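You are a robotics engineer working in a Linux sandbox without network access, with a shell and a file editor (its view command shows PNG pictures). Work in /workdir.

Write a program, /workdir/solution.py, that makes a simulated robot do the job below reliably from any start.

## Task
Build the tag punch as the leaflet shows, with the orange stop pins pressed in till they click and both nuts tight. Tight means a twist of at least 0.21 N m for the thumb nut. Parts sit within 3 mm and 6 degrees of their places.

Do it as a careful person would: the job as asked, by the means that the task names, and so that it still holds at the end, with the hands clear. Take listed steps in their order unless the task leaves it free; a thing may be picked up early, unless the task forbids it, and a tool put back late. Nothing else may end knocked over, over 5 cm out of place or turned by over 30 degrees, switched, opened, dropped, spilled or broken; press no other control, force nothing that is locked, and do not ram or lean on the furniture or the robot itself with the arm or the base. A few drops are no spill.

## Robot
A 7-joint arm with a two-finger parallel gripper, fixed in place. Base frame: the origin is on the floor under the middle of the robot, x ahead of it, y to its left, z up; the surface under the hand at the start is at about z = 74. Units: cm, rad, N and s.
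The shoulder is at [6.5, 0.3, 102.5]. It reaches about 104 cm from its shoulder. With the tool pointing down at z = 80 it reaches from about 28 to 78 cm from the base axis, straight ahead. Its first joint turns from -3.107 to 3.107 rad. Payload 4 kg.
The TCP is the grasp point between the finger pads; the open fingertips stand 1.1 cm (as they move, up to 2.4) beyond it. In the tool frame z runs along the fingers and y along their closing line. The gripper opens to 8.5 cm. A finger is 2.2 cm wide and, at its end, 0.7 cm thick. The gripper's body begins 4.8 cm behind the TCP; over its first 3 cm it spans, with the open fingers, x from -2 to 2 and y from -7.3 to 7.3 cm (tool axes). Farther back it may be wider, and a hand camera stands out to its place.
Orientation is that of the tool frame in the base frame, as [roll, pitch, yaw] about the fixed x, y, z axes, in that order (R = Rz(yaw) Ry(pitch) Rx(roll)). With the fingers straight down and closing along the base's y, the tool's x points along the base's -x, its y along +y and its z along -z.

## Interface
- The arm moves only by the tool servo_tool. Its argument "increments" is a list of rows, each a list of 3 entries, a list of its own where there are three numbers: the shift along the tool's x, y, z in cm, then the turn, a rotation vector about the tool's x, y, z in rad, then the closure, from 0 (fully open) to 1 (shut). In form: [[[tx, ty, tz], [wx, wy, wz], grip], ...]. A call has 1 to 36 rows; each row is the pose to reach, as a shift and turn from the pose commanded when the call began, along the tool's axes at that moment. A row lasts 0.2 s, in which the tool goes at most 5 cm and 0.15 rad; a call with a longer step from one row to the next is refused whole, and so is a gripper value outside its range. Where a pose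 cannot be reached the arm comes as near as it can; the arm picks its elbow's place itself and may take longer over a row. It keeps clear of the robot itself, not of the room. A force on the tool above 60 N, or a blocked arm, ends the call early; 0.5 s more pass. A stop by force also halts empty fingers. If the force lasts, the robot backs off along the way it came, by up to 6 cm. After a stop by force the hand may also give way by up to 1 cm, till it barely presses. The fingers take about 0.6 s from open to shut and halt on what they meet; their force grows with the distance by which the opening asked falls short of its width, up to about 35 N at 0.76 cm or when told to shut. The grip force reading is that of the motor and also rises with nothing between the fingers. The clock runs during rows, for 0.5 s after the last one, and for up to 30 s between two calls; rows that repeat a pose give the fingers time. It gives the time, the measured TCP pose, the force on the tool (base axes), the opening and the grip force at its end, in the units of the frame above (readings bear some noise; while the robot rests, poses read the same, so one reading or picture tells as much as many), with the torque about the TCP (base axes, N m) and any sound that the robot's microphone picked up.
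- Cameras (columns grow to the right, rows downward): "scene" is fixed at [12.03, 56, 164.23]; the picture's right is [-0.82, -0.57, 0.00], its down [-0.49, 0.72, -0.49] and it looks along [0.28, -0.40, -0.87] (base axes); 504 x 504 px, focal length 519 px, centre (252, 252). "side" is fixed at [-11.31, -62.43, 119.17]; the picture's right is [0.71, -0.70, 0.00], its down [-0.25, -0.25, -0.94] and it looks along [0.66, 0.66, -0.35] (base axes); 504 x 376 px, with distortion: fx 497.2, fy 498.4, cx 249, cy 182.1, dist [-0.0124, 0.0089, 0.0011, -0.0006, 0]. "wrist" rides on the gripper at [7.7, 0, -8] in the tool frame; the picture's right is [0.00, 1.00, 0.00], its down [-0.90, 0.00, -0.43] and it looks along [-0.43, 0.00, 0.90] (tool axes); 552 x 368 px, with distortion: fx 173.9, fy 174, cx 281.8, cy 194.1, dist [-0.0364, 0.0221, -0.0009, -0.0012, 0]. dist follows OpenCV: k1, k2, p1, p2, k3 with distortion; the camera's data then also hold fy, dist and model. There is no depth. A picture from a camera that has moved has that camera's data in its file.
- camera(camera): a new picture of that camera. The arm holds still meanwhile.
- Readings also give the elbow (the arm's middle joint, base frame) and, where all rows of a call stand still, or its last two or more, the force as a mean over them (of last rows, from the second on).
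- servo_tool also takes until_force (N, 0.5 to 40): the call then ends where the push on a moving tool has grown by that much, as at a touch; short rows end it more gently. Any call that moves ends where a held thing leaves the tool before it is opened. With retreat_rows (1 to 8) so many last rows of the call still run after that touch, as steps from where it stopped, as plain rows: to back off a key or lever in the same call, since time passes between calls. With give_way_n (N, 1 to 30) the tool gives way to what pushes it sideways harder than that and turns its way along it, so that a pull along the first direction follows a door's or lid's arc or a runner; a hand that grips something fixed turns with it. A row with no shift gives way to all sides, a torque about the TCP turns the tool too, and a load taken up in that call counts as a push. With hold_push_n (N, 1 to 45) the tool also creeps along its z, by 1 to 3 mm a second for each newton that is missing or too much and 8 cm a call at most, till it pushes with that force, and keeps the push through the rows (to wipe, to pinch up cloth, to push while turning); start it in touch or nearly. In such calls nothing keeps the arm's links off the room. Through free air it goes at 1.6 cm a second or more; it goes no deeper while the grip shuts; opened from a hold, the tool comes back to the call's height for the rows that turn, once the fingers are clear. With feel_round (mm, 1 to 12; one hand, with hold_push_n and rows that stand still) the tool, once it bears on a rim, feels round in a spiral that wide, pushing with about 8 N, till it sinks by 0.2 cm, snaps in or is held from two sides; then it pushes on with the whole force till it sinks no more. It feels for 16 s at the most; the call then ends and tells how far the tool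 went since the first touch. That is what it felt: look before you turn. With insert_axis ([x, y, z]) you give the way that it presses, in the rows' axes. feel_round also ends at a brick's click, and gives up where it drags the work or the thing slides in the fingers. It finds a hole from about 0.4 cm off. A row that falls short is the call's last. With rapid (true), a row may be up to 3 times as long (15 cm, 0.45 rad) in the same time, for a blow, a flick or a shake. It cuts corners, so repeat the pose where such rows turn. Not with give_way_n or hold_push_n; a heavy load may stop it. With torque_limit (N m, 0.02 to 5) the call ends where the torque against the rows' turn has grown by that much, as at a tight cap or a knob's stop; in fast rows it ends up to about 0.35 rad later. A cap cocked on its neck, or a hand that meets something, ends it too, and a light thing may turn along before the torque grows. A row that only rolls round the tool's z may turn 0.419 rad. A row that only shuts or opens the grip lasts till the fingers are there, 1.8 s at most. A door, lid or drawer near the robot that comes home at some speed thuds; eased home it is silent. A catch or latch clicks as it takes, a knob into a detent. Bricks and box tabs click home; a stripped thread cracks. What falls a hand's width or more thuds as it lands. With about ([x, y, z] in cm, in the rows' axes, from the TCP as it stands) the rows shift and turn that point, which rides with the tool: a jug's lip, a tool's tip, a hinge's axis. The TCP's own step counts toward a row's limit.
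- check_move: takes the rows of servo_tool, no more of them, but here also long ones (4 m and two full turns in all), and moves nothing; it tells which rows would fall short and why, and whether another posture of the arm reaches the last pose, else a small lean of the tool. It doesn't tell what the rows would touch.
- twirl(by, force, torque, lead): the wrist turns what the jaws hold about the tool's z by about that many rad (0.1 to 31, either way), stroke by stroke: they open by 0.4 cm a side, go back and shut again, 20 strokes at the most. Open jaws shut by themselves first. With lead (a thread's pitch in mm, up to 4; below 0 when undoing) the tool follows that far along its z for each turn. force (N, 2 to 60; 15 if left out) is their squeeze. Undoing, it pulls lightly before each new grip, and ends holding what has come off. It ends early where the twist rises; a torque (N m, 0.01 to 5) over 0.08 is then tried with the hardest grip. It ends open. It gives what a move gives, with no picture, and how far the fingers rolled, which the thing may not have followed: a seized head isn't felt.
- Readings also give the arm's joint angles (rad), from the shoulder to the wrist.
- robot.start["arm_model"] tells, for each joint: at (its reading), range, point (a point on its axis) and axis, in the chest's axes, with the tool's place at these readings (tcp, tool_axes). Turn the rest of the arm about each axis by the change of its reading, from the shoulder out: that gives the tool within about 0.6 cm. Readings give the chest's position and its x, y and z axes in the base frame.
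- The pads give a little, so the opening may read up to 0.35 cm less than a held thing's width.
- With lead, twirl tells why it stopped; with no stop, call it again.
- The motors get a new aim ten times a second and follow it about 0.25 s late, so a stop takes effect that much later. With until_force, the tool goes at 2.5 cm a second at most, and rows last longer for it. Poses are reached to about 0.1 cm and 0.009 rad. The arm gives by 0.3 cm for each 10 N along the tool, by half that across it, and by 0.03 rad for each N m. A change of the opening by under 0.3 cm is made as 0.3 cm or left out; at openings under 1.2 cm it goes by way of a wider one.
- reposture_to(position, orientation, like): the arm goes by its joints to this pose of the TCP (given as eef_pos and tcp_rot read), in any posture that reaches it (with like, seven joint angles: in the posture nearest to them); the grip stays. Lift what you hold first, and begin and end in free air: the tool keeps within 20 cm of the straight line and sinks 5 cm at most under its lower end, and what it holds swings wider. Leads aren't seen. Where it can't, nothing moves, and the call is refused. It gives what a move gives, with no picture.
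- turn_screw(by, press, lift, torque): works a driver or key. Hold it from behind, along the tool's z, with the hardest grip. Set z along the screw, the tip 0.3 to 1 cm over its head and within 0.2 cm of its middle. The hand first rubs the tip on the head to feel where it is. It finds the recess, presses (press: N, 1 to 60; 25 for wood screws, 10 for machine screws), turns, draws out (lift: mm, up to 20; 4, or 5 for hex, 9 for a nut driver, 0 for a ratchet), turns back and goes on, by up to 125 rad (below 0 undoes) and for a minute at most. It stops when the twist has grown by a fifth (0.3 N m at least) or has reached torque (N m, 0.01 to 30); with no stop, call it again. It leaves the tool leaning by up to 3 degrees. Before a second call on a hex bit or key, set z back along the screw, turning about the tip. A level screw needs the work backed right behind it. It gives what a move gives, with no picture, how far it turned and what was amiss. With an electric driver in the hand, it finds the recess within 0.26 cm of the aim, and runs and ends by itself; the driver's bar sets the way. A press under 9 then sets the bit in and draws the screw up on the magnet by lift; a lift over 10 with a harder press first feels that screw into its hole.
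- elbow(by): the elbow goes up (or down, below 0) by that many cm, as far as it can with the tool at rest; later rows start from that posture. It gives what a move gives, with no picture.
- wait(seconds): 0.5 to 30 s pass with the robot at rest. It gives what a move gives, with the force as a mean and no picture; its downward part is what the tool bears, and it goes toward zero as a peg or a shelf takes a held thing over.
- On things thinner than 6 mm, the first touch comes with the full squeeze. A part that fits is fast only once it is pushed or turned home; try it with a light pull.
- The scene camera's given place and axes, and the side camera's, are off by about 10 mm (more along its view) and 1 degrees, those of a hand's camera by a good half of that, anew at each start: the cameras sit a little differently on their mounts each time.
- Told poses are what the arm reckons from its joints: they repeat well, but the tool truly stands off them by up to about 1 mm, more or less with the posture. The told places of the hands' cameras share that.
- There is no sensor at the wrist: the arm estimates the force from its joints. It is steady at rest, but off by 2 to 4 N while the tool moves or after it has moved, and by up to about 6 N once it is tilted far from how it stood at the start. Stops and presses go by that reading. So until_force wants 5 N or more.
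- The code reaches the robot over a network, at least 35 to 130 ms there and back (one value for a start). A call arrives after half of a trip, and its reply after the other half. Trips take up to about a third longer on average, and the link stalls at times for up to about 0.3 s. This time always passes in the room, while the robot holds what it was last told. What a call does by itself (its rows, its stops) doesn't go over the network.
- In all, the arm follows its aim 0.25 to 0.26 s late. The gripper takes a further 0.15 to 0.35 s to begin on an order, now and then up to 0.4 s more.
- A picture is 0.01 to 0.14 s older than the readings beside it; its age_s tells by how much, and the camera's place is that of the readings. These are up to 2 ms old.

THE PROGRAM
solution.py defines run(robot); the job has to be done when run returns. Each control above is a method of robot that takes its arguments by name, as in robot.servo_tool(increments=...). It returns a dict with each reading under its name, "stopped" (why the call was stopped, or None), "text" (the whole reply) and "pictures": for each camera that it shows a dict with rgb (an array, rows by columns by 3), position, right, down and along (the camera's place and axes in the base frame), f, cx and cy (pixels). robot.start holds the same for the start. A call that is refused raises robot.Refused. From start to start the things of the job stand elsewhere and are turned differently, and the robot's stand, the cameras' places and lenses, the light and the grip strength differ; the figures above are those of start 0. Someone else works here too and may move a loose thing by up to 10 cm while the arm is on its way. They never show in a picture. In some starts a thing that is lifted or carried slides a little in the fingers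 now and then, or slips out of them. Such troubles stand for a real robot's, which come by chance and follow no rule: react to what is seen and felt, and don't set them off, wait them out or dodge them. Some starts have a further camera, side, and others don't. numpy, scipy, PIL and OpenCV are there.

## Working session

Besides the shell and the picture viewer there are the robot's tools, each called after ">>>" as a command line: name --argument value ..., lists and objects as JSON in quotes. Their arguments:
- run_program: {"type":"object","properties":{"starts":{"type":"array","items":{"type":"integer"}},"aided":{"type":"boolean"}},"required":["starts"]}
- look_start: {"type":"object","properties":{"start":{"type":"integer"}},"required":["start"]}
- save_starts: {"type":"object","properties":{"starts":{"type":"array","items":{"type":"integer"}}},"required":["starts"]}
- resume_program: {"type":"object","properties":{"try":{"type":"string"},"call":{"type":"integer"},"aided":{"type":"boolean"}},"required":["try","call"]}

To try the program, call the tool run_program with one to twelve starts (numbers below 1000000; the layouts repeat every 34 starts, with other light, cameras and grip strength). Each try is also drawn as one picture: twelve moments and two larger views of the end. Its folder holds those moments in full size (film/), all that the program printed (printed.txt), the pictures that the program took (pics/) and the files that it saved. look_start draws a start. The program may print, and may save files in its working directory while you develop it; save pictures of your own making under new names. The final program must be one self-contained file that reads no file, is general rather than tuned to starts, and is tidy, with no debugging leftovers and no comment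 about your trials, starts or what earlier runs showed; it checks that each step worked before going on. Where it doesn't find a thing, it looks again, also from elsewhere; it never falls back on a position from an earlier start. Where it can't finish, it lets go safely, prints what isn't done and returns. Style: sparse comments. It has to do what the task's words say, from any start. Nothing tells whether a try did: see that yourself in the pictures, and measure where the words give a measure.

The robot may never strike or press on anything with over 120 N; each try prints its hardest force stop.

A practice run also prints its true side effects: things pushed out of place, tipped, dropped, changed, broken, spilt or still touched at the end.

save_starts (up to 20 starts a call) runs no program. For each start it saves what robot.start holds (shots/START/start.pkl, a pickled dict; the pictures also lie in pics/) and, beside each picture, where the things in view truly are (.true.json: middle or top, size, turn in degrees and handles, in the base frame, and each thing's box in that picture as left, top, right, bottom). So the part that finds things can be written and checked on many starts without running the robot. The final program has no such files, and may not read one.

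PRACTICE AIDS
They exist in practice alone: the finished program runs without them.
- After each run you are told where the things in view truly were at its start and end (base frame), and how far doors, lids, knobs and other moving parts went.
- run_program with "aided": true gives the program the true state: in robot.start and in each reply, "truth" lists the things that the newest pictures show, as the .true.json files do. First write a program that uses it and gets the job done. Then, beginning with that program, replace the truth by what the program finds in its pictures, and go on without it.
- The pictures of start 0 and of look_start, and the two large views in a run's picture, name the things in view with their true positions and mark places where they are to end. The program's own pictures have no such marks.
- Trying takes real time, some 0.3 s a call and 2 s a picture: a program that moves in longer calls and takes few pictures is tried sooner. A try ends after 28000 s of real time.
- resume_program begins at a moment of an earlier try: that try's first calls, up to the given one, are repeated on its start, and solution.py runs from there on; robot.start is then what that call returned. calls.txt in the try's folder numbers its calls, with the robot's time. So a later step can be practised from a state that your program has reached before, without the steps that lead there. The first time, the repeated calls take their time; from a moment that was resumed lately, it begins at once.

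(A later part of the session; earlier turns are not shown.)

```bash
cd /workdir && cat src/40_plan.py src/45_bench.py src/50_room.py
```

```text
# ---------------------------------------------------------------- finding things by colour

HUES = {"green": (195, 250, 0.04), "yellow": (262, 298, 0.08), "wood": (298, 323, 0.07),
        "orange": (318, 345, 0.11), "red": (343, 375, 0.14), "blue": (100, 165, 0.10)}


def ramp(value, low, high):
    return np.clip((value - low) / (high - low), 0, 1)


def colour_layers(light):
    """How much each pixel is of each colour. The green table top serves as the reference."""
    red, green, blue = light.transpose(2, 0, 1)
    mat = (green > 1.35 * red) & (green > 1.2 * blue) & (green > 0.04)
    reference = np.median(light[mat], 0) if mat.mean() > 0.01 else np.array([0.16, 0.3, 0.19])
    red, green, blue = (((light + 0.002) / reference * (0.52, 1, 0.63)) ** (1 / 2.2)).transpose(2, 0, 1)
    total = red + green + blue
    a, b = (red - green) / total, (blue - green) / total
    hue, strength = np.degrees(np.arctan2(b, a)), np.hypot(a, b)
    layers = {name: ((hue - low) % 360 < high - low) * ramp(strength, 0.7 * least, 1.3 * least)
              for name, (low, high, least) in HUES.items()}
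    layers["grey"] = ramp(strength, 0.075, 0.04) * ramp(total, 1.8, 2.3)
    layers["other"] = 1 - layers["green"]
    layers["timber"] = layers["wood"] + 0.5 * layers["yellow"]
    layers["white"] = ramp(strength, 0.06, 0.04) * ramp(total, 2.6, 3.2)
    layers["black"] = ramp(strength, 0.2, 0.14) * ramp(total + 5 * np.minimum(strength, 0.08), 2.45, 1.85)
    return {name: layer.astype(np.float32) for name, layer in layers.items()}


class Plan:
    """Pictures laid over one another, as maps of a level above the table."""

    def __init__(self, views, middle, span, step, screens=(), covers=()):
        self.step = step
        steps = np.arange(-span, span, step)
        self.cells = np.stack(np.meshgrid(middle[0] + steps, middle[1] + steps, [TABLE]), -1)[:, :, 0]
        self.views = [(view, view.clear_of(screens, covers)) for view in views]

    def layer(self, colour, height):
        """The share of the pictures that show this colour at each place, and the places that are seen at all."""
        total, weights = np.zeros((2, *self.cells.shape[:2]), np.float32)
        coarse = cv2.resize(self.cells, None, fx=0.25, fy=0.25) + height * UP
        for view, clear in self.views:
            sight = view.eye.p - coarse
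            sharp = (sight[..., 2] / np.linalg.norm(sight, axis=2) ** 2) ** 2
            pixels, sharp = (cv2.resize(x.astype(np.float32), total.shape[::-1]) for x in (view.project(coarse), sharp))
            weight = view.sample(pixels, clear) * sharp
            total += weight * view.sample(pixels, view.colours[colour])
            weights += weight
        return total / np.maximum(weights, 1e-9), (weights > 1e-6).astype(np.float32)

    def stencil(self, solids, reach):
        """The distance of nearby cells from the outline of these solids, seen from above."""
        n = int(reach / self.step)
        grid = np.stack(np.meshgrid(*[np.arange(-n, n + 1) * self.step] * 2, [0.0]), -1)[:, :, 0]
        return np.min([solid.distance(grid + solid.frame.p[2] * UP) for solid in solids], 0)

    def table(self):
        """The outline of the green top. Things on it may cut it into pieces, so gaps are bridged."""
        green = cv2.morphologyEx((self.layer("green", 0)[0] > 0.5).astype(np.uint8), cv2.MORPH_OPEN, np.ones((5, 5)))
        green = cv2.morphologyEx(green, cv2.MORPH_CLOSE, np.ones((31, 31)))
        count, labels, stats, _ = cv2.connectedComponentsWithStats(green)
        if count < 2:
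            raise Setback("the table is not in view")
        return cv2.convexHull(self.cells[labels == 1 + np.argmax(stats[1:, cv2.CC_STAT_AREA])][:, :2].astype(np.float32))

    def mask(self, outline):
        out = np.zeros(self.cells.shape[:2], np.uint8)
        cv2.fillConvexPoly(out, np.round((outline - self.cells[0, 0, :2]) / self.step).astype(np.int32), 1)
        return cv2.dilate(out, np.ones((int(1.5 / self.step) | 1,) * 2)) > 0

    def bare_places(self, outline):
        """Places on the table, each with its distance from the nearest thing or edge."""
        green = cv2.blur(self.layer("green", 0.3)[0], (3, 3))
        free = cv2.distanceTransform(((green > 0.6) & self.mask(outline)).astype(np.uint8), cv2.DIST_L2, 5) * self.step
        return [(place, room) for place, room in zip(self.cells[::8, ::8].reshape(-1, 3), free[::8, ::8].ravel()) if room > 4]

    def under(self, things, margin):
        out = np.zeros(self.cells.shape[:2], bool)
        for thing in things:
            for solid in thing.solids if thing.kind is not LEAFLET else ():
                column, row = (solid.frame.p - self.cells[0, 0])[:2] / self.step
                n = (np.linalg.norm(solid.half) + margin) / self.step + 2
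                near = np.s_[max(int(row - n), 0):max(int(row + n), 0), max(int(column - n), 0):max(int(column + n), 0)]
                out[near] |= solid.distance(self.cells[near] + (solid.frame.p[2] - TABLE) * UP) < margin
        return out

    def match(self, kind, rest):
        """Scores each place for a part that lies like rest, at its best yaw: its colour inside the outline, none around."""
        lying = rest.tilt > 1
        colour, seen = self.layer(kind.colour, rest.at(kind.centre)[2] + (0 if kind.plain or lying else kind.body.half[2]))
        colour += 0.5 * (1 - seen)
        best, yaws = np.full(colour.shape, -1.0), np.zeros(colour.shape)
        for yaw in np.arange(0, 2 * np.pi, 0.13) if lying else [0.0] if kind.round else np.arange(0, np.pi, 0.065):
            solids = [solid.placed(level((0, 0, 0), yaw) * rest) for solid in kind.solids]
            gap = self.stencil(solids, kind.body.half[0] + kind.body.half[1] + (3 if kind.round else 1))
            inside, around = gap < 0, (gap > 0.25) & (gap < 1.1)
            score = cv2.filter2D(colour, -1, (inside / inside.sum() - around / around.sum()).astype(np.float32))
            yaws[score > best] = yaw
            best = np.maximum(best, score)
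        return best, yaws

    def peaks(self, kind, rest, allowed, count):
        """The best matching poses among the allowed places, with their scores."""
        score, yaws = self.match(kind, rest)
        score, found = np.where(allowed, score, -1), []
        for _ in range(count):
            at = np.unravel_index(np.argmax(score), score.shape)
            pose = level(self.cells[at], yaws[at]) * rest
            found.append((float(score[at]), pose))
            score[self.under([Thing(kind, pose)], kind.width / 2 + 0.5)] = -1
        return found

    def patches(self, kind, low, high, count):
        """Where patches of a part's colour and size are, the clearest first. The masks say where to look."""
        rests = [Pose(z * UP) for z in np.arange(0, 13.6, 0.5 if kind.round else 1.0)]
        if kind is PUNCH:
            rests = [Pose(z * UP) for z in np.arange(-3, 7.6, 0.5)]
            rests += [kind.lying().moved((1.9, 0, z)) for z in (0, 0.6, 1.2, 2.2, 4.4, 7.8)]
        found = []
        for rest in rests:
            allowed = low if rest.at(kind.centre)[2] < 6.3 else high
            if allowed.any():
                found += self.peaks(kind, rest, allowed, count)
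        kept = []
        for score, pose in sorted(found, key=lambda entry: -entry[0] - 0.15 * entry[1].tilt):
            if score > 0.12 and all(apart(pose.at(kind.centre), other.at(kind.centre)) > 0.6 * kind.width for _, other in kept):
                kept.append((score, pose))
        return kept[:count]

    def leaflet(self):
        """The white card that leans back from a line on the table."""
        slope = Pose(R=turn([1.05, 0, 0]))
        rows = [(y, self.layer("white", slope.at((0, y, 0))[2])[0]) for y in (0.8, 8, 16, 24)]
        rows.append((-1.5, self.layer("other", 0)[0]))
        n, across = int(30 / self.step), np.arange(-24.5, 25)
        best = (-np.inf, None)
        for yaw in np.arange(0, 2 * np.pi, 0.06):
            score = 0
            for y, layer in rows:
                kernel = np.zeros((2 * n + 1, 2 * n + 1), np.float32)
                points = level((0, 0, 0), yaw).at([(x, y * (0.5 if y > 0 else 1), 0) for x in across])
                column, row = np.round(points[:, :2] / self.step).astype(int).T + n
                np.add.at(kernel, (row, column), np.where(np.abs(across) < 21, 1 / 42, -1 / 8) if y > 0 else -2 / 50)
                score += cv2.filter2D(layer, -1, kernel, borderType=cv2.BORDER_CONSTANT)
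            at = np.unravel_index(np.argmax(score), score.shape)
            best = max(best, (score[at], level(self.cells[at], yaw) * slope), key=lambda entry: entry[0])
        return best[1]


# ---------------------------------------------------------------- what stands on the table

FIXED = 1e-3
WIDE = (8, 6, 4, 3, 2, 1.5, 1.5)


def solids_of(things):
    return [solid for thing in things for solid in thing.solids]


def settle(kind, pose, views, others):
    """Fits a part that rests near this pose. A plate may lie aslant."""
    if kind.round:
        return fit(kind, pose, views, [0.3, 0.3, 0.01, FIXED, FIXED, FIXED], others, (2, 1.5, 1.5))
    best = fit(kind, pose, views, [0.5, 0.5, 0.05, FIXED, FIXED, 0.04], others, WIDE[2:])
    if kind.stand and 0.2 < best[1] < (0.75 if kind.plain else 0.97):
        for roll, pitch in [(roll, pitch) for roll in (0, -0.3, 0.3) for pitch in (0, -0.09, 0.09)]:
            guess = level((*best[0].p[:2], TABLE + 0.6), best[0].yaw) * Pose(R=turn([roll, pitch, 0]))
            tried = fit(kind, guess, views, [0.5, 0.5, 0.6, 0.2, 0.06, 0.04], others, WIDE[1:])
            if tried[1] > best[1] + 0.02:
                best = tried
            if best[1] > 0.97:
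                break
    return best


def attitudes(kind, yaw):
    """The ways in which a part may have come to rest."""
    if not kind.round:
        return [turn(yaw * UP) @ turn([roll, pitch, 0])
                for roll in (0, -0.3, 0.3, -0.6, 0.6) for pitch in (0, -0.1, 0.1, -0.2, 0.2)]
    rings = ((0, 1), (0.45, 6), (1.0, 8), (1.5, 10)) if kind.reversible else ((0, 1), (0.3, 5), (1.45, 16), (1.9, 8), (np.pi, 1))
    return [turn(2 * np.pi * k / count * UP) @ turn([0, tilt, 0]) for tilt, count in rings for k in range(count)]


def tumble(kind, guesses, views, others):
    """Fits a part freely from each of these guesses; gives the best pose, and how well it is borne out."""
    slack = [0.5, 0.5, 0.5] + ([0.4, 0.4, FIXED] if kind.round else [0.2, 0.08, 0.05])

    def tried(pose, reaches):
        pose, support = fit(kind, pose, views, slack, others, reaches, kind.centre)
        sunk = TABLE - min(solid.placed(pose).skin(0.5)[:, 2].min() for solid in kind.solids)
        return pose, support * min(1.0, 0.4 + likeness(kind, pose, views, others)) - max(sunk - 0.15, 0)

    first = sorted((tried(pose, (5, 3) if kind.round else WIDE[:4]) for pose in guesses), key=lambda entry: -entry[1])
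    pose, support = max((tried(pose, (3, 2, 1.5, 1.5)) for pose, _ in first[:5]), key=lambda entry: entry[1])
    if kind.reversible and pose.R[2, 2] < 0:
        pose = pose * kind.flip
    if not kind.round:
        return pose, support
    # Where it fits nearly as well, the part is taken to stand upright, or to lie on the bare table.
    x, y, z = middle = pose.at(kind.centre)
    axis = pose.R[:, 2]
    if axis[2] > 0.95:
        on_table = z - kind.centre[2] < TABLE + 0.25
        plain = Pose((x, y, TABLE) if on_table else middle - kind.centre)
        slack = [0.3, 0.3, FIXED if on_table else 0.2, FIXED, FIXED, FIXED]
    elif abs(axis[2]) < 0.35 and z < TABLE + kind.width / 2 + 0.4:
        plain = kind.lying(np.arctan2(axis[1], axis[0])).moved((x, y, TABLE))
        slack = [FIXED, 0.3, 0.3, 0.1, FIXED, FIXED]
    else:
        return pose, support
    plain, plain_support = tried(plain, (3, 2, 1.5, 1.5))
    return (plain, max(support, plain_support)) if plain_support > support - 0.08 or axis[2] > 0.998 else (pose, support)


class Bench:
    def __init__(self):
        self.base = self.leaflet = self.outline = None
        self.loose, self.fitted, self.clutter, self.bare = [], [], np.zeros((0, 3)), []

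    def stack(self, base=None):
        return [Thing(part.kind, (base or self.base.pose) * part.pose) for part in self.fitted]

    def things(self, but=None):
        return [thing for thing in [self.base, self.leaflet, *self.stack(), *self.loose] if thing is not but]

    def screens(self, near, but=None):
        """The solids that may hide a part at this place."""
        return solids_of(thing for thing in self.things(but) if apart(thing.middle, near) < 22)

    def obstacles(self, but=None):
        """What the hand has to keep clear of; not the part that it is to take, nor the rack right under that."""
        floor = lowest(but.kind.solids, but.pose) + 0.2 if but else TABLE
        return Obstacles(self.things(but), self.clutter[self.clutter[:, 2] > floor] + 0.2 * UP)

    def lay_out(self, views):
        """Finds the table top, the leaflet and the base; at first the base also serves to calibrate the camera."""
        plan = Plan(views, (35, 10), 85, 0.5)
        self.outline, leaflet = plan.table(), plan.leaflet()
        plan = Plan(views, (35, 10), 85, 0.5, Thing(LEAFLET, leaflet).solids)
        guesses = [level(pose.at(BASE.centre * (1, 1, 0)), pose.yaw + flip) * Pose(BASE.centre * (-1, -1, 0))
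                   for _, pose in plan.peaks(BASE, Pose(), plan.mask(self.outline), 5) for flip in (0, np.pi)]
        if self.base:
            guesses = [self.base.pose] + [pose for pose in guesses if apart(pose.p, self.base.pose.p) < 16
                                          and angle_between(pose, self.base.pose) < np.pi / 2]
        camera = views[0].camera
        mount, found = camera.mount, []
        for guess in guesses:
            camera.mount = mount
            found.append((*fit(BASE, guess, views, [0.5, 0.5, 0.01, FIXED, FIXED, 0.03], solids_of(self.stack(guess)),
                               WIDE, calibrate=not self.base), camera.mount))
        pose, support, camera.mount = max(found, key=lambda entry: entry[1])
        note("base", [round(entry[1], 2) for entry in found], pose.p, round(pose.yaw, 3))  #D
        if support < (0.5 if self.base else 0.65):
            camera.mount = mount
            raise Setback("the base is not to be seen")
        self.base = Thing(BASE, level((*pose.p[:2], TABLE), pose.yaw))
        self.leaflet = Thing(LEAFLET, fit(LEAFLET, leaflet, views, [1, 0.5, 0.5, 0.02, FIXED, 0.03], (), WIDE[:5])[0])

    def take_stock(self, views, kinds):
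        """Finds these loose parts where they stand as laid out, the large ones first, and what else lies about."""
        self.loose, self.outline = [], Plan(views, (35, 10), 85, 0.5).table()
        coarse, fine = (Plan(views, self.base.pose.p, 64, step, self.leaflet.solids) for step in (0.4, 0.25))
        self.bare = coarse.bare_places(self.outline)
        kinds = [BLOCK, STAND] + kinds
        for kind in sorted(dict.fromkeys(kinds), key=lambda kind: kind.round):
            plan, count = fine if kind.round else coarse, kinds.count(kind)
            covered = [thing for thing in [self.base, *self.loose] if thing.kind is not HOLDERS.get(kind)]
            allowed = plan.mask(self.outline) & ~plan.under(covered, 0.3)
            found = []
            for match, pose in plan.peaks(kind, Pose(kind.stand * UP), allowed, count + (7 if kind.round else 1 if kind.stand else 3)):
                if match > 0.25:
                    pose, support = settle(kind, pose, views, self.screens(pose.p))
                    found.append((support + 0.4 * match, support, pose))
            found.sort(key=lambda entry: -entry[0])
            note("  ", kind.name, *["%.2f/%.2f" % (entry[1], (entry[0] - entry[1]) / 0.4) for entry in found[:count + 1]], end=";")  #D
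            self.loose += [Thing(kind, pose) for _, support, pose in found[:count] if support > 0.55]
        self.clutter = np.zeros((0, 3))
        for colour, height in (("wood", 1.2), ("red", 2.4), ("blue", 2.4)):
            shown = (coarse.layer(colour, height)[0] > 0.5) & coarse.mask(self.outline) & ~coarse.under(self.things(), 0.5)
            shown = cv2.morphologyEx(shown.astype(np.uint8), cv2.MORPH_OPEN, np.ones((2, 2))) > 0
            self.clutter = np.vstack([self.clutter, coarse.cells[shown] + height * UP])
        note("clutter", len(self.clutter))  #D

    def patches(self, kind, views, near, span, step, count):
        """Maps what lies about near, without the known things of a part's colour, and finds patches like that part."""
        alike = [thing for thing in self.things() if thing.kind.colour in (kind.colour, "white")
                 or (thing.kind is BASE and kind.colour == "grey")]
        studs = [stud.placed(self.base.pose) for stud in STUDS if kind.colour == "grey"]
        covers = solids_of(thing for thing in self.stack() if thing.kind.colour != kind.colour)
        plan = Plan(views, near, span, step, solids_of(alike) + studs, covers)
        x, y, _ = np.moveaxis(level(self.leaflet.pose.p, self.leaflet.pose.yaw).local(plan.cells), -1, 0)
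        easel = (np.abs(x) < 22.5) & (y > 0)
        return plan.patches(kind, plan.mask(self.outline) & ~easel, plan.under([self.base], 0.5), count)

    def leads(self, kind, views, near):
        """Places where a missing part may lie, the likeliest first."""
        patches = self.patches(kind, views, near, *((48, 0.25, 20) if kind.round else (60, 0.5, 2)))
        found = [(score, pose.at(kind.centre)) for score, pose in patches]
        found.sort(key=lambda entry: apart(entry[1], near) / 80 - entry[0])
        note("leads", *["%.2f%s" % (score, place.round(1)) for score, place in found[:6]])  #D
        return [place for _, place in found]

    def borne(self, thing):
        """Whether a part in this pose would rest on something, and not lie within anything."""
        skin = np.vstack([solid.skin(0.4) for solid in thing.solids])
        others = self.screens(thing.middle)
        blocks = [solid for solid in others if not (solid.round and thing.kind.holes and solid.half[0] < 0.65)]
        gap = min([skin[:, 2].min() - TABLE] + [solid.distance(skin).min() for solid in others])
        on_clutter = skin[:, 2].min() < TABLE + 2.9 and thing.solids[0].distance(self.clutter).min(initial=9) < 1.5
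        return (gap < 0.35 or on_clutter) and all(solid.distance(thing.middle) > 0 for solid in blocks)

    def make_out(self, kind, views, place):
        """Looks for a part near place, in whatever attitude, and takes it into stock; tells whether it is there."""
        others, found = self.screens(place), []
        for score, patch in self.patches(kind, views, place, *((8, 0.15, 3) if kind.round else (22, 0.4, 1))):
            middle = patch.at(kind.centre)
            guesses = [Pose(middle, axes) * Pose(-kind.centre) for axes in attitudes(kind, patch.yaw)]
            if patch.tilt > 1:
                guesses = [patch * Pose(shift * UP) for shift in (0, -0.5, 0.5, -1, 1)]
            pose, support = tumble(kind, guesses, views, others)
            thing = Thing(kind, pose, tuple(views))
            note("   made out %.2f" % score, middle.round(1), "-> %.2f" % support, thing.middle.round(2), pose.R[:, 2].round(2), self.borne(thing))  #D
            if support > 0.6 and self.borne(thing):
                found.append((support, thing))
        if found:
            thing = max(found, key=lambda entry: entry[0])[1]
            for view in views: snap(view, kind, thing.pose, others)  #D
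            self.loose.append(thing)
            self.clutter = self.clutter[thing.solids[0].distance(self.clutter) > 0.5]
        return bool(found)

    def sighted(self, seat, views, z):
        """The height at which a part is seen at its seat, where it should stand at z; None if it is not there."""
        kind, base = seat.kind, self.base.pose
        others = solids_of(thing for thing in [self.base, *self.stack()] if thing.kind is not NUT)
        slack = [0.02, 0.02, 0.3, FIXED, FIXED if kind.round else 0.03, 0.003]
        found = fit(kind, base * seat.pose(z), views, slack, others)
        if found[1] < 0.8:
            tried = [fit(kind, base * seat.pose(guess), views, slack, others)
                     for guess in np.arange(z - 0.8, seat.gates[0] + 0.5, 0.4)]
            found = max([found] + tried, key=lambda entry: entry[1] - 0.12 * (entry is not found))
        pose, support = found
        shade = likeness(kind, pose, views, others)
        note("seen[%.2f %.2f %s]" % (support, shade, (base.local(pose.p) - (seat.x, seat.y, z)).round(2)), end=" ")  #D
        snap(views[0], kind, pose, others)  #D
        return base.local(pose.p)[2] if min(support, shade) > 0.35 and pose.tilt < 0.03 else None

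    def filled(self, seat, views):
        """Whether a part is seen in this seat. A pin counts even if it still has to be pressed home."""
        proud = 0.3 * (seat.kind is PIN)
        z = self.sighted(seat, views, seat.z + proud)
        return z is not None and abs(z - seat.z - proud) < 0.27 + proud

    def refit(self, thing, views):
        """Corrects a loose part's pose by close pictures."""
        kind, others, pose = thing.kind, self.screens(thing.middle, thing), thing.pose
        slack = [0.3, 0.3, 0.005, FIXED, FIXED, FIXED if kind.round else 0.03]
        if thing.fallen:
            slack[2] = 0.3
        elif kind is HEAD_PLATE or (not kind.round and (pose.tilt > 0.02 or thing.views)):
            slack[2:5] = 0.2, 0.1, 0.03
        if not thing.fallen:
            pose = align(kind, pose, views, (0.5, 0.5, 0), others)
        pose, support = fit(kind, pose, views + list(thing.views if thing.fallen else ()), slack, others, pivot=kind.centre)
        note("[%.2f %s]" % (support, (pose.p - thing.pose.p).round(2)), end=" ")  #D
        snap(views[-1], kind, pose, others)  #D
        # In the hand's shadow a dark part shows hardly any edges.
        if support < 0.45 and not (kind.plain and likeness(kind, pose, views[-1:], others) > 0.6):
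            raise Setback(f"the {kind.name} is not where it was seen")
        thing.pose = pose

    def refit_base(self, views, load=(), calibrate=False):
        """Corrects the base's pose. One picture may show little of it, so a large shift has to fit much better."""
        others = [Solid(solid.frame, solid.half + 0.2, solid.round)
                  for solid in self.screens(self.base.middle, self.base) + list(load)]
        loose = [0.2, 0.2, 0.003, 1e-4, 1e-4, 0.02]
        slack = loose if len(views) > 1 else [0.05, 0.05, 0.003, 1e-4, 1e-4, 0.002]
        pose, support = fit(BASE, self.base.pose, views, slack, others, calibrate=calibrate)
        if support < 0.6:
            shifted = fit(BASE, self.base.pose, views, loose, others, WIDE[1:])
            if shifted[1] > max(support + 0.2, 0.7):
                pose, support = shifted
        note("base[%.2f %s %.3f]" % (support, self.base.pose.local(pose.p)[:2].round(2), wrap(pose.yaw - self.base.pose.yaw)), end=" ")  #D
        if support < 0.45:
            raise Setback("the base is not where it was seen")
        self.base.pose = pose


# ---------------------------------------------------------------- keeping clear

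class Obstacles:
    """What the hand has to keep clear of, as a cloud of points."""

    def __init__(self, things, clutter):
        solids = [(solid, {LEAFLET: 1.2, STAND: 0.25}.get(thing.kind, 0.6)) for thing in things for solid in thing.solids]
        solids += [(stud.placed(thing.pose), 0.6) for thing in things if thing.kind is BASE for stud in STUDS]
        self.points = np.vstack([clutter] + [solid.skin(spacing) for solid, spacing in solids])

    def room(self, hand, opening, load=()):
        """The least gap around the hand. The fingertips may come close to what lies under them."""
        fingers = [solid.placed(Pose((0, 0, -0.4))) for solid in finger_solids(opening)[1:]]
        body = finger_solids(opening)[:1] + HAND_BODY
        local = hand.local(self.points)
        local = local[(np.abs(local[:, :2]) < 14).all(1) & (local[:, 2] < 10) & (local[:, 2] > -38)]
        least = 3.0
        for solids, spare in ((fingers, 0.0), (body, 0.2), (load, 0.0)):
            for solid in solids:
                least = min(least, lowest([solid], hand) - TABLE + 0.6 - 6 * spare,
                            solid.distance(local).min(initial=9) - spare)
        return least

    def least_room(self, hands, opening, load=(), enough=0.0):
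        least = 3.0
        for hand in hands:
            least = min(least, self.room(hand, opening, load))
            if least < enough:
                break
        return least
```

```bash
cd /workdir && cat src/55_grips.py; cat dev.py
```

```text
# ---------------------------------------------------------------- choosing how to hold a part

AMPLE, SCANT = 0.55, 0.15
CAMERA = (7.7, 0, -8)


@dataclass
class Grip:
    hold: Pose  # the part, in the hand's frame
    twin: Pose  # a turn that leaves the part looking the same
    opening: float

    def hand(self, pose):
        return pose * self.twin * self.hold.inverse()


def hold_at(kind, lean, tips):
    axes = hand_axes(0, lean)
    return Pose(tips - finger_reach(kind.width) * axes[:, 2], axes).inverse()


def seating_holds(kind):
    """For each lean, the holds that leave the part's foot free, with their costs."""
    for lean in (0, 0.1, -0.1, 0.2, -0.2, 0.3, -0.3, 0.4, 0.5, 0.6, 0.7, 0.8):
        # A leaning hand is shifted so that the lower corners of its fingertips take the part.
        tips = np.array([np.clip(1.8 * lean, -0.5, 0.5), 0, kind.grip + 1.1 * abs(np.sin(lean))])
        shifts = [(x, 0, z) for x in ((0,) if kind.round else (0, 1.5, -1.5, 3, -3, 4.5, -4.5))
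                  for z in ((0,) if kind.round and kind is not WASHER else (0, 0.3))]
        yield [(5 * abs(lean) + 0.4 * abs(x) + 3 * z, hold_at(kind, lean, tips + (x, y, z))) for x, y, z in shifts]


def righting_holds(kind):
    """For each lean, the holds in which the pads cover enough of a round part, with their costs."""
    length = 2 * kind.body.half[2]
    axis = kind.centre + np.outer(np.linspace(-0.48, 0.48, 13), length * UP)
    for lean in np.arange(-10, 11) * np.pi / 20:
        axes, holds = hand_axes(0, lean), []
        for across in (0, -0.4, 0.4, -0.8, 0.8):
            for deep in (-0.2, 0, 0.15, 0.3, 0.45, 0.7):
                hold = hold_at(kind, lean, kind.centre + axes @ (across, 0, deep))
                x, _, z = hold.at(axis).T
                covered = np.mean((np.abs(x) < 1.05) & (z < finger_reach(kind.width) - 0.03))
                if covered * length > min(0.55, 0.7 * length):
                    holds.append((lean ** 2 + 2.5 * (1 - covered) + 0.5 * abs(across) - deep, hold))
        yield holds


def spins_of(kind):
    return np.arange(0, 2 * np.pi, np.pi / 12 if kind.round else np.pi)


def best_of(options, room_of):
    """The cheapest option with ample room, or else the one with the most."""
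    best, most = None, SCANT
    for _, option in sorted(options, key=lambda entry: entry[0]):
        room = room_of(option, most)
        if room >= AMPLE:
            return option
        if room > most + 0.03:
            best, most = option, room
    return best


def above_table(hand, opening):
    return lowest(finger_solids(opening)[1:3] + finger_solids(opening)[5:7], hand) > TABLE + 0.02


class Planner:
    def __init__(self, arm, bench):
        self.arm, self.bench = arm, bench
        self.shunned = []  # poses that the hand failed to get to

    def awkward(self, hand, target=None, screens=()):
        blind = target is not None and hidden(np.array([target]), hand.at(CAMERA), screens, 0.6)[0]
        failed = sum(ramp(apart(hand.p, pose.p), 6, 0) * ramp(angle_between(hand, pose), 0.6, 0) for pose in self.shunned)
        return 0.12 * self.arm.twist(hand) ** 2 + 1.5 * blind + 4 * failed

    def way_in(self, seat, hold, opening):
        """The turn about the seat's axis that lets the hand bring a part down to it, or None."""
        base, obstacles = self.bench.base.pose, self.bench.obstacles()
        posts = self.bench.base.solids[1:] if seat.gates[0] < POST_TOP else []
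        heights = np.arange(seat.z + seat.drop, STUD_TOP + 2, 1.0)
        options = []
        for spin in spins_of(seat.kind):
            hands = [base * seat.pose(z, spin) * hold.inverse() for z in heights]
            if self.arm.reaches(hands[0]) and self.arm.reaches(hands[0].raised(seat.gates[0] + 1 - heights[0])):
                cost = self.awkward(hands[0].raised(2), (base * seat.pose(seat.gates[0])).p, posts)
                options.append((cost + 0.3 * abs(np.cos(spin)), (spin, hands)))
        best = best_of(options, lambda option, least: obstacles.least_room(option[1], opening, enough=least))
        return best and best[0]

    def way_down(self, kind, hold, near, lying=False):
        """The pose in which a part held like this can be set down on a bare place, or None."""
        arm, rest = self.arm, Pose()
        if lying:
            rest = kind.lying() * level((0, 0, 0), np.pi * (hold.R[0, 2] < 0))
            rest = level((0, 0, 0), np.pi * (hold.R[0, 2] < 0)) * rest
        if not above_table(Pose(TABLE * UP) * rest * hold.inverse(), kind.width):
            return None
        obstacles, options = self.bench.obstacles(), []
        for place, room in self.bench.bare:
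            azimuth, radius = arm.polar(place)
            room = min([room] + [thing.solids[0].distance(place) for thing in self.bench.loose if apart(thing.middle, place) < 22])
            if 36 < radius < 66 and room > (4 if kind.round else 8):
                options.append((0.03 * apart(place, near) + 0.05 * abs(radius - 50) - 0.5 * min(room, 11), place, azimuth))
        poses = [(cost, level(place, azimuth + twist) * rest) for cost, place, azimuth
                 in sorted(options, key=lambda entry: entry[0])[:14] for twist in (0, -0.7, 0.7, -1.4, 1.4)]

        def room_of(pose, least):
            hands = [(pose * hold.inverse()).raised(by) for by in (0, 4, 12)]
            load = [solid.placed(hold) for solid in kind.solids]
            return obstacles.least_room(hands, kind.width + 1.2, load, least) if all(map(arm.reaches, hands)) else -1

        return best_of([(cost + self.awkward(pose * hold.inverse()), pose) for cost, pose in poses], room_of)

    def grip(self, thing, holds, serves):
        """A grip that takes the part where it lies, with one of these holds that serves what follows; or None."""
        kind, obstacles = thing.kind, self.bench.obstacles(thing)
        screens = self.bench.screens(thing.middle, thing)
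        twins = [level((0, 0, 0), spin) for spin in spins_of(kind)]
        if thing.fallen:
            up = thing.pose.R[2]
            twins = [level((0, 0, 0), np.arctan2(up[1], up[0])) * twin for twin in twins]
            twins += [twin * kind.flip for twin in twins if kind.reversible]
        options, serving = [], {}
        for group in filter(None, holds):
            for twin in twins:
                axes = (thing.pose * twin * group[0][1].inverse()).R
                if axes[2, 2] > -0.35 or abs(axes[2, 1]) > (0.3 if kind.round else 0.7):
                    continue
                for cost, hold in group:
                    hand = Grip(hold, twin, 0).hand(thing.pose)
                    if self.arm.reaches(hand) and self.arm.reaches(hand.raised(4)):
                        cost += self.awkward(hand, thing.middle, screens) + thing.fallen * (hand.tilt ** 2 + 6 * abs(axes[2, 1]))
                        options += [(cost + extra, Grip(hold, twin, kind.width + 2 * gap))
                                    for gap, extra in ((0.7, 0), (0.35, 0.6))]

        def room_of(grip, least):
            hand = grip.hand(thing.pose)
            if serving.get(grip.hold) is False or not (above_table(hand, grip.opening) and above_table(hand, kind.width)):
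                return -1
            room = obstacles.least_room(self.arm.shaft(hand, TABLE + 18), grip.opening, enough=least)
            if room > least:
                room = min(room, obstacles.room(hand, kind.width) + 0.25)
            if room > least and grip.hold not in serving:
                serving[grip.hold] = serves(grip.hold) is not None
            return room if serving.get(grip.hold, True) else -1

        return best_of(options, room_of)

    def to_seat(self, thing, seat):
        return self.grip(thing, seating_holds(thing.kind), lambda hold: self.way_in(seat, hold, thing.kind.width + 0.8))

    def to_table(self, thing, lying):
        kind = thing.kind
        holds = righting_holds(kind) if kind.round else seating_holds(kind)
        return self.grip(thing, holds, lambda hold: self.way_down(kind, hold, thing.middle, lying))

# ---- development harness
import pickle as _pickle, traceback as _tb, time as _time
np.set_printoptions(precision=3, suppress=True, linewidth=170)
_log = open("log.txt", "w"); _snaps = []; _tape = []
def note(*a, **k): print(*a, **k, file=_log, flush=True)
def extra(L):
    return [l[:200] for l in L['text'].split('\n') if l.split(':')[0] not in ('t','eef_pos','tcp_rot','wrist_force','ft_torque','opening','gripper_force','joint angles','elbow','chest position','chest axes') and not l.startswith('joints allow')]
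def snap(view, kind, pose, others, size=150, pad=12):
    u = view.project(view.edges(kind, pose, others)[0])
    c = view.project(pose.at(kind.body.frame.p)[None])[0]
    r = int(max(20, np.abs(u - c).max() + pad if len(u) else 0)); S = size / (2 * r)
    M = np.array([[S, 0, size / 2 - S * c[0]], [0, S, size / 2 - S * c[1]]])
    im = cv2.warpAffine(np.clip(255 * (view.image[..., ::-1] / 255) ** .8, 0, 255).astype(np.uint8), M, (size, size), flags=cv2.INTER_CUBIC)
    for w in u @ M[:, :2].T + M[:, 2]:
        if 0 <= w.min() and w.max() < size - 1: im[int(round(w[1])), int(round(w[0]))] = (255, 0, 255)
    cv2.putText(im, str(getattr(view, 'n', '')), (2, 12), 0, .4, (0, 255, 255), 1); _snaps.append(im)
class _Tape:
    def __init__(s, robot): s._r = robot; s.start = robot.start; s.Refused = robot.Refused; s.n = 0
    def __getattr__(s, name):
        def call(**k):
            inj = False
            if name == 'servo_tool' and _drop[0] is not None and len(k['increments']) > 1:
                rows = k['increments']
                if _drop[0] < len(rows):
                    n = _drop[0]; g = max(0, 1 - (_J[0].arm.opening + 1.6) / 8.5)
                    k = dict(increments=rows[:n] + [[a, b, g] for a, b, _ in (rows + rows[-1:] * 2)[n:n + 3]]); _drop[0] = None; inj = True
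                else: _drop[0] -= len(rows)
            try: r = getattr(s._r, name)(**k)
            except s.Refused as e: _tape.append((name, k, e.args)); note("REFUSED", name, e); raise
            if inj: r = dict(r); r['stopped'] = 'injected drop'; r['text'] += '\nleft: injected'; _J[0].arm.closure = g
            keep = dict(r); keep['pictures'] = {c: {**p, 'rgb': cv2.imencode('.png', np.asarray(p['rgb']))[1]} for c, p in r.get('pictures', {}).items()}
            _tape.append((name, k, keep))
            if name != 'camera':
                x = [l for l in extra(r) if l.strip()]
                if any('heard' in l or 'reach' in l or 'left' in l for l in x) or (r['stopped'] and name != 'twirl' and 'until_force' not in k): note('{#%d' % len(_tape), *x, end='} ')
            return r
        return call
_look = Camera.look
def _look2(self, *a):
    v = _look(self, *a); v.n = len(_tape); j = _J[0]; b = j.bench; P = lambda p: (p.p.copy(), p.R.copy())
    _states[v.n] = dict(mount=P(j.camera.mount), to_hand=P(j.camera.to_hand), base=b.base and P(b.base.pose), leaflet=b.leaflet and P(b.leaflet.pose), outline=b.outline, clutter=b.clutter, held=j.held and (j.held.kind.name, P(j.held.pose)), opening=j.arm.opening, fitted=[(t.kind.name, P(t.pose)) for t in b.fitted], loose=[(t.kind.name, P(t.pose)) for t in b.loose])
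    return v
_states = {}; _J = [None]; _drop = [None]; _init = Job.__init__
def _init2(s, r): _J[0] = s; _init(s, r)
Job.__init__ = _init2
Camera.look = _look2
_run = run
def run(robot):
    t0 = _time.time()
    try: _run(_Tape(robot))
    except Exception: note(_tb.format_exc()); print(_tb.format_exc()[-400:])
    finally:
        note('\nEND real %.0f s, calls %d' % (_time.time() - t0, len(_tape)))
        _pickle.dump((robot.start, _tape), open('tape.pkl', 'wb')); _pickle.dump(_snaps, open('snaps.pkl', 'wb')); _pickle.dump(_states, open('states.pkl', 'wb'))
_SIG = {0: [12.03, 56.0, 164.23], 1: [63.21, -36.69, 148.88], 2: [40.22, -23.82, 167.94], 3: [-2.1, 71.96, 163.16], 4: [-16.23, 34.62, 166.87], 5: [66.82, -35.15, 136.95], 6: [37.06, -34.59, 157.76], 7: [69.06, -11.52, 169.62], 8: [-75.62, 57.87, 155.75], 9: [49.82, -29.99, 153.52], 10: [-39.98, 51.31, 139.27], 11: [58.96, -40.76, 188.69], 12: [-35.85, 57.8, 156.79], 13: [62.16, -19.03, 152.54], 14: [11.9, -26.58, 219.37], 15: [25.57, -68.14, 160.15], 16: [10.45, -79.93, 193.23], 17: [15.83, 83.93, 136.41], 18: [50.54, -28.41, 144.36], 19: [55.36, -23.83, 165.42], 20: [57.87, -38.87, 149.35], 21: [-71.19, 60.13, 156.6], 22: [-42.28, 79.11, 176.92], 23: [-48.56, 51.77, 141.55], 24: [-25.79, 67.01, 157.24], 25: [-36.27, 60.91, 190.57], 26: [-34.83, 65.47, 152.12], 27: [74.1, -50.3, 180.91], 28: [-58.24, 65.25, 167.89], 29: [-19.95, 47.31, 146.68], 30: [-56.57, 74.63, 177.74], 31: [64.25, -39.31, 143.26], 32: [-52.23, 45.64, 160.31], 33: [-35.67, 63.49, 160.92]}
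def start_of(robot): return min(_SIG, key=lambda s: np.abs(np.array(_SIG[s]) - robot.start["pictures"]["scene"]["position"]).sum())
```

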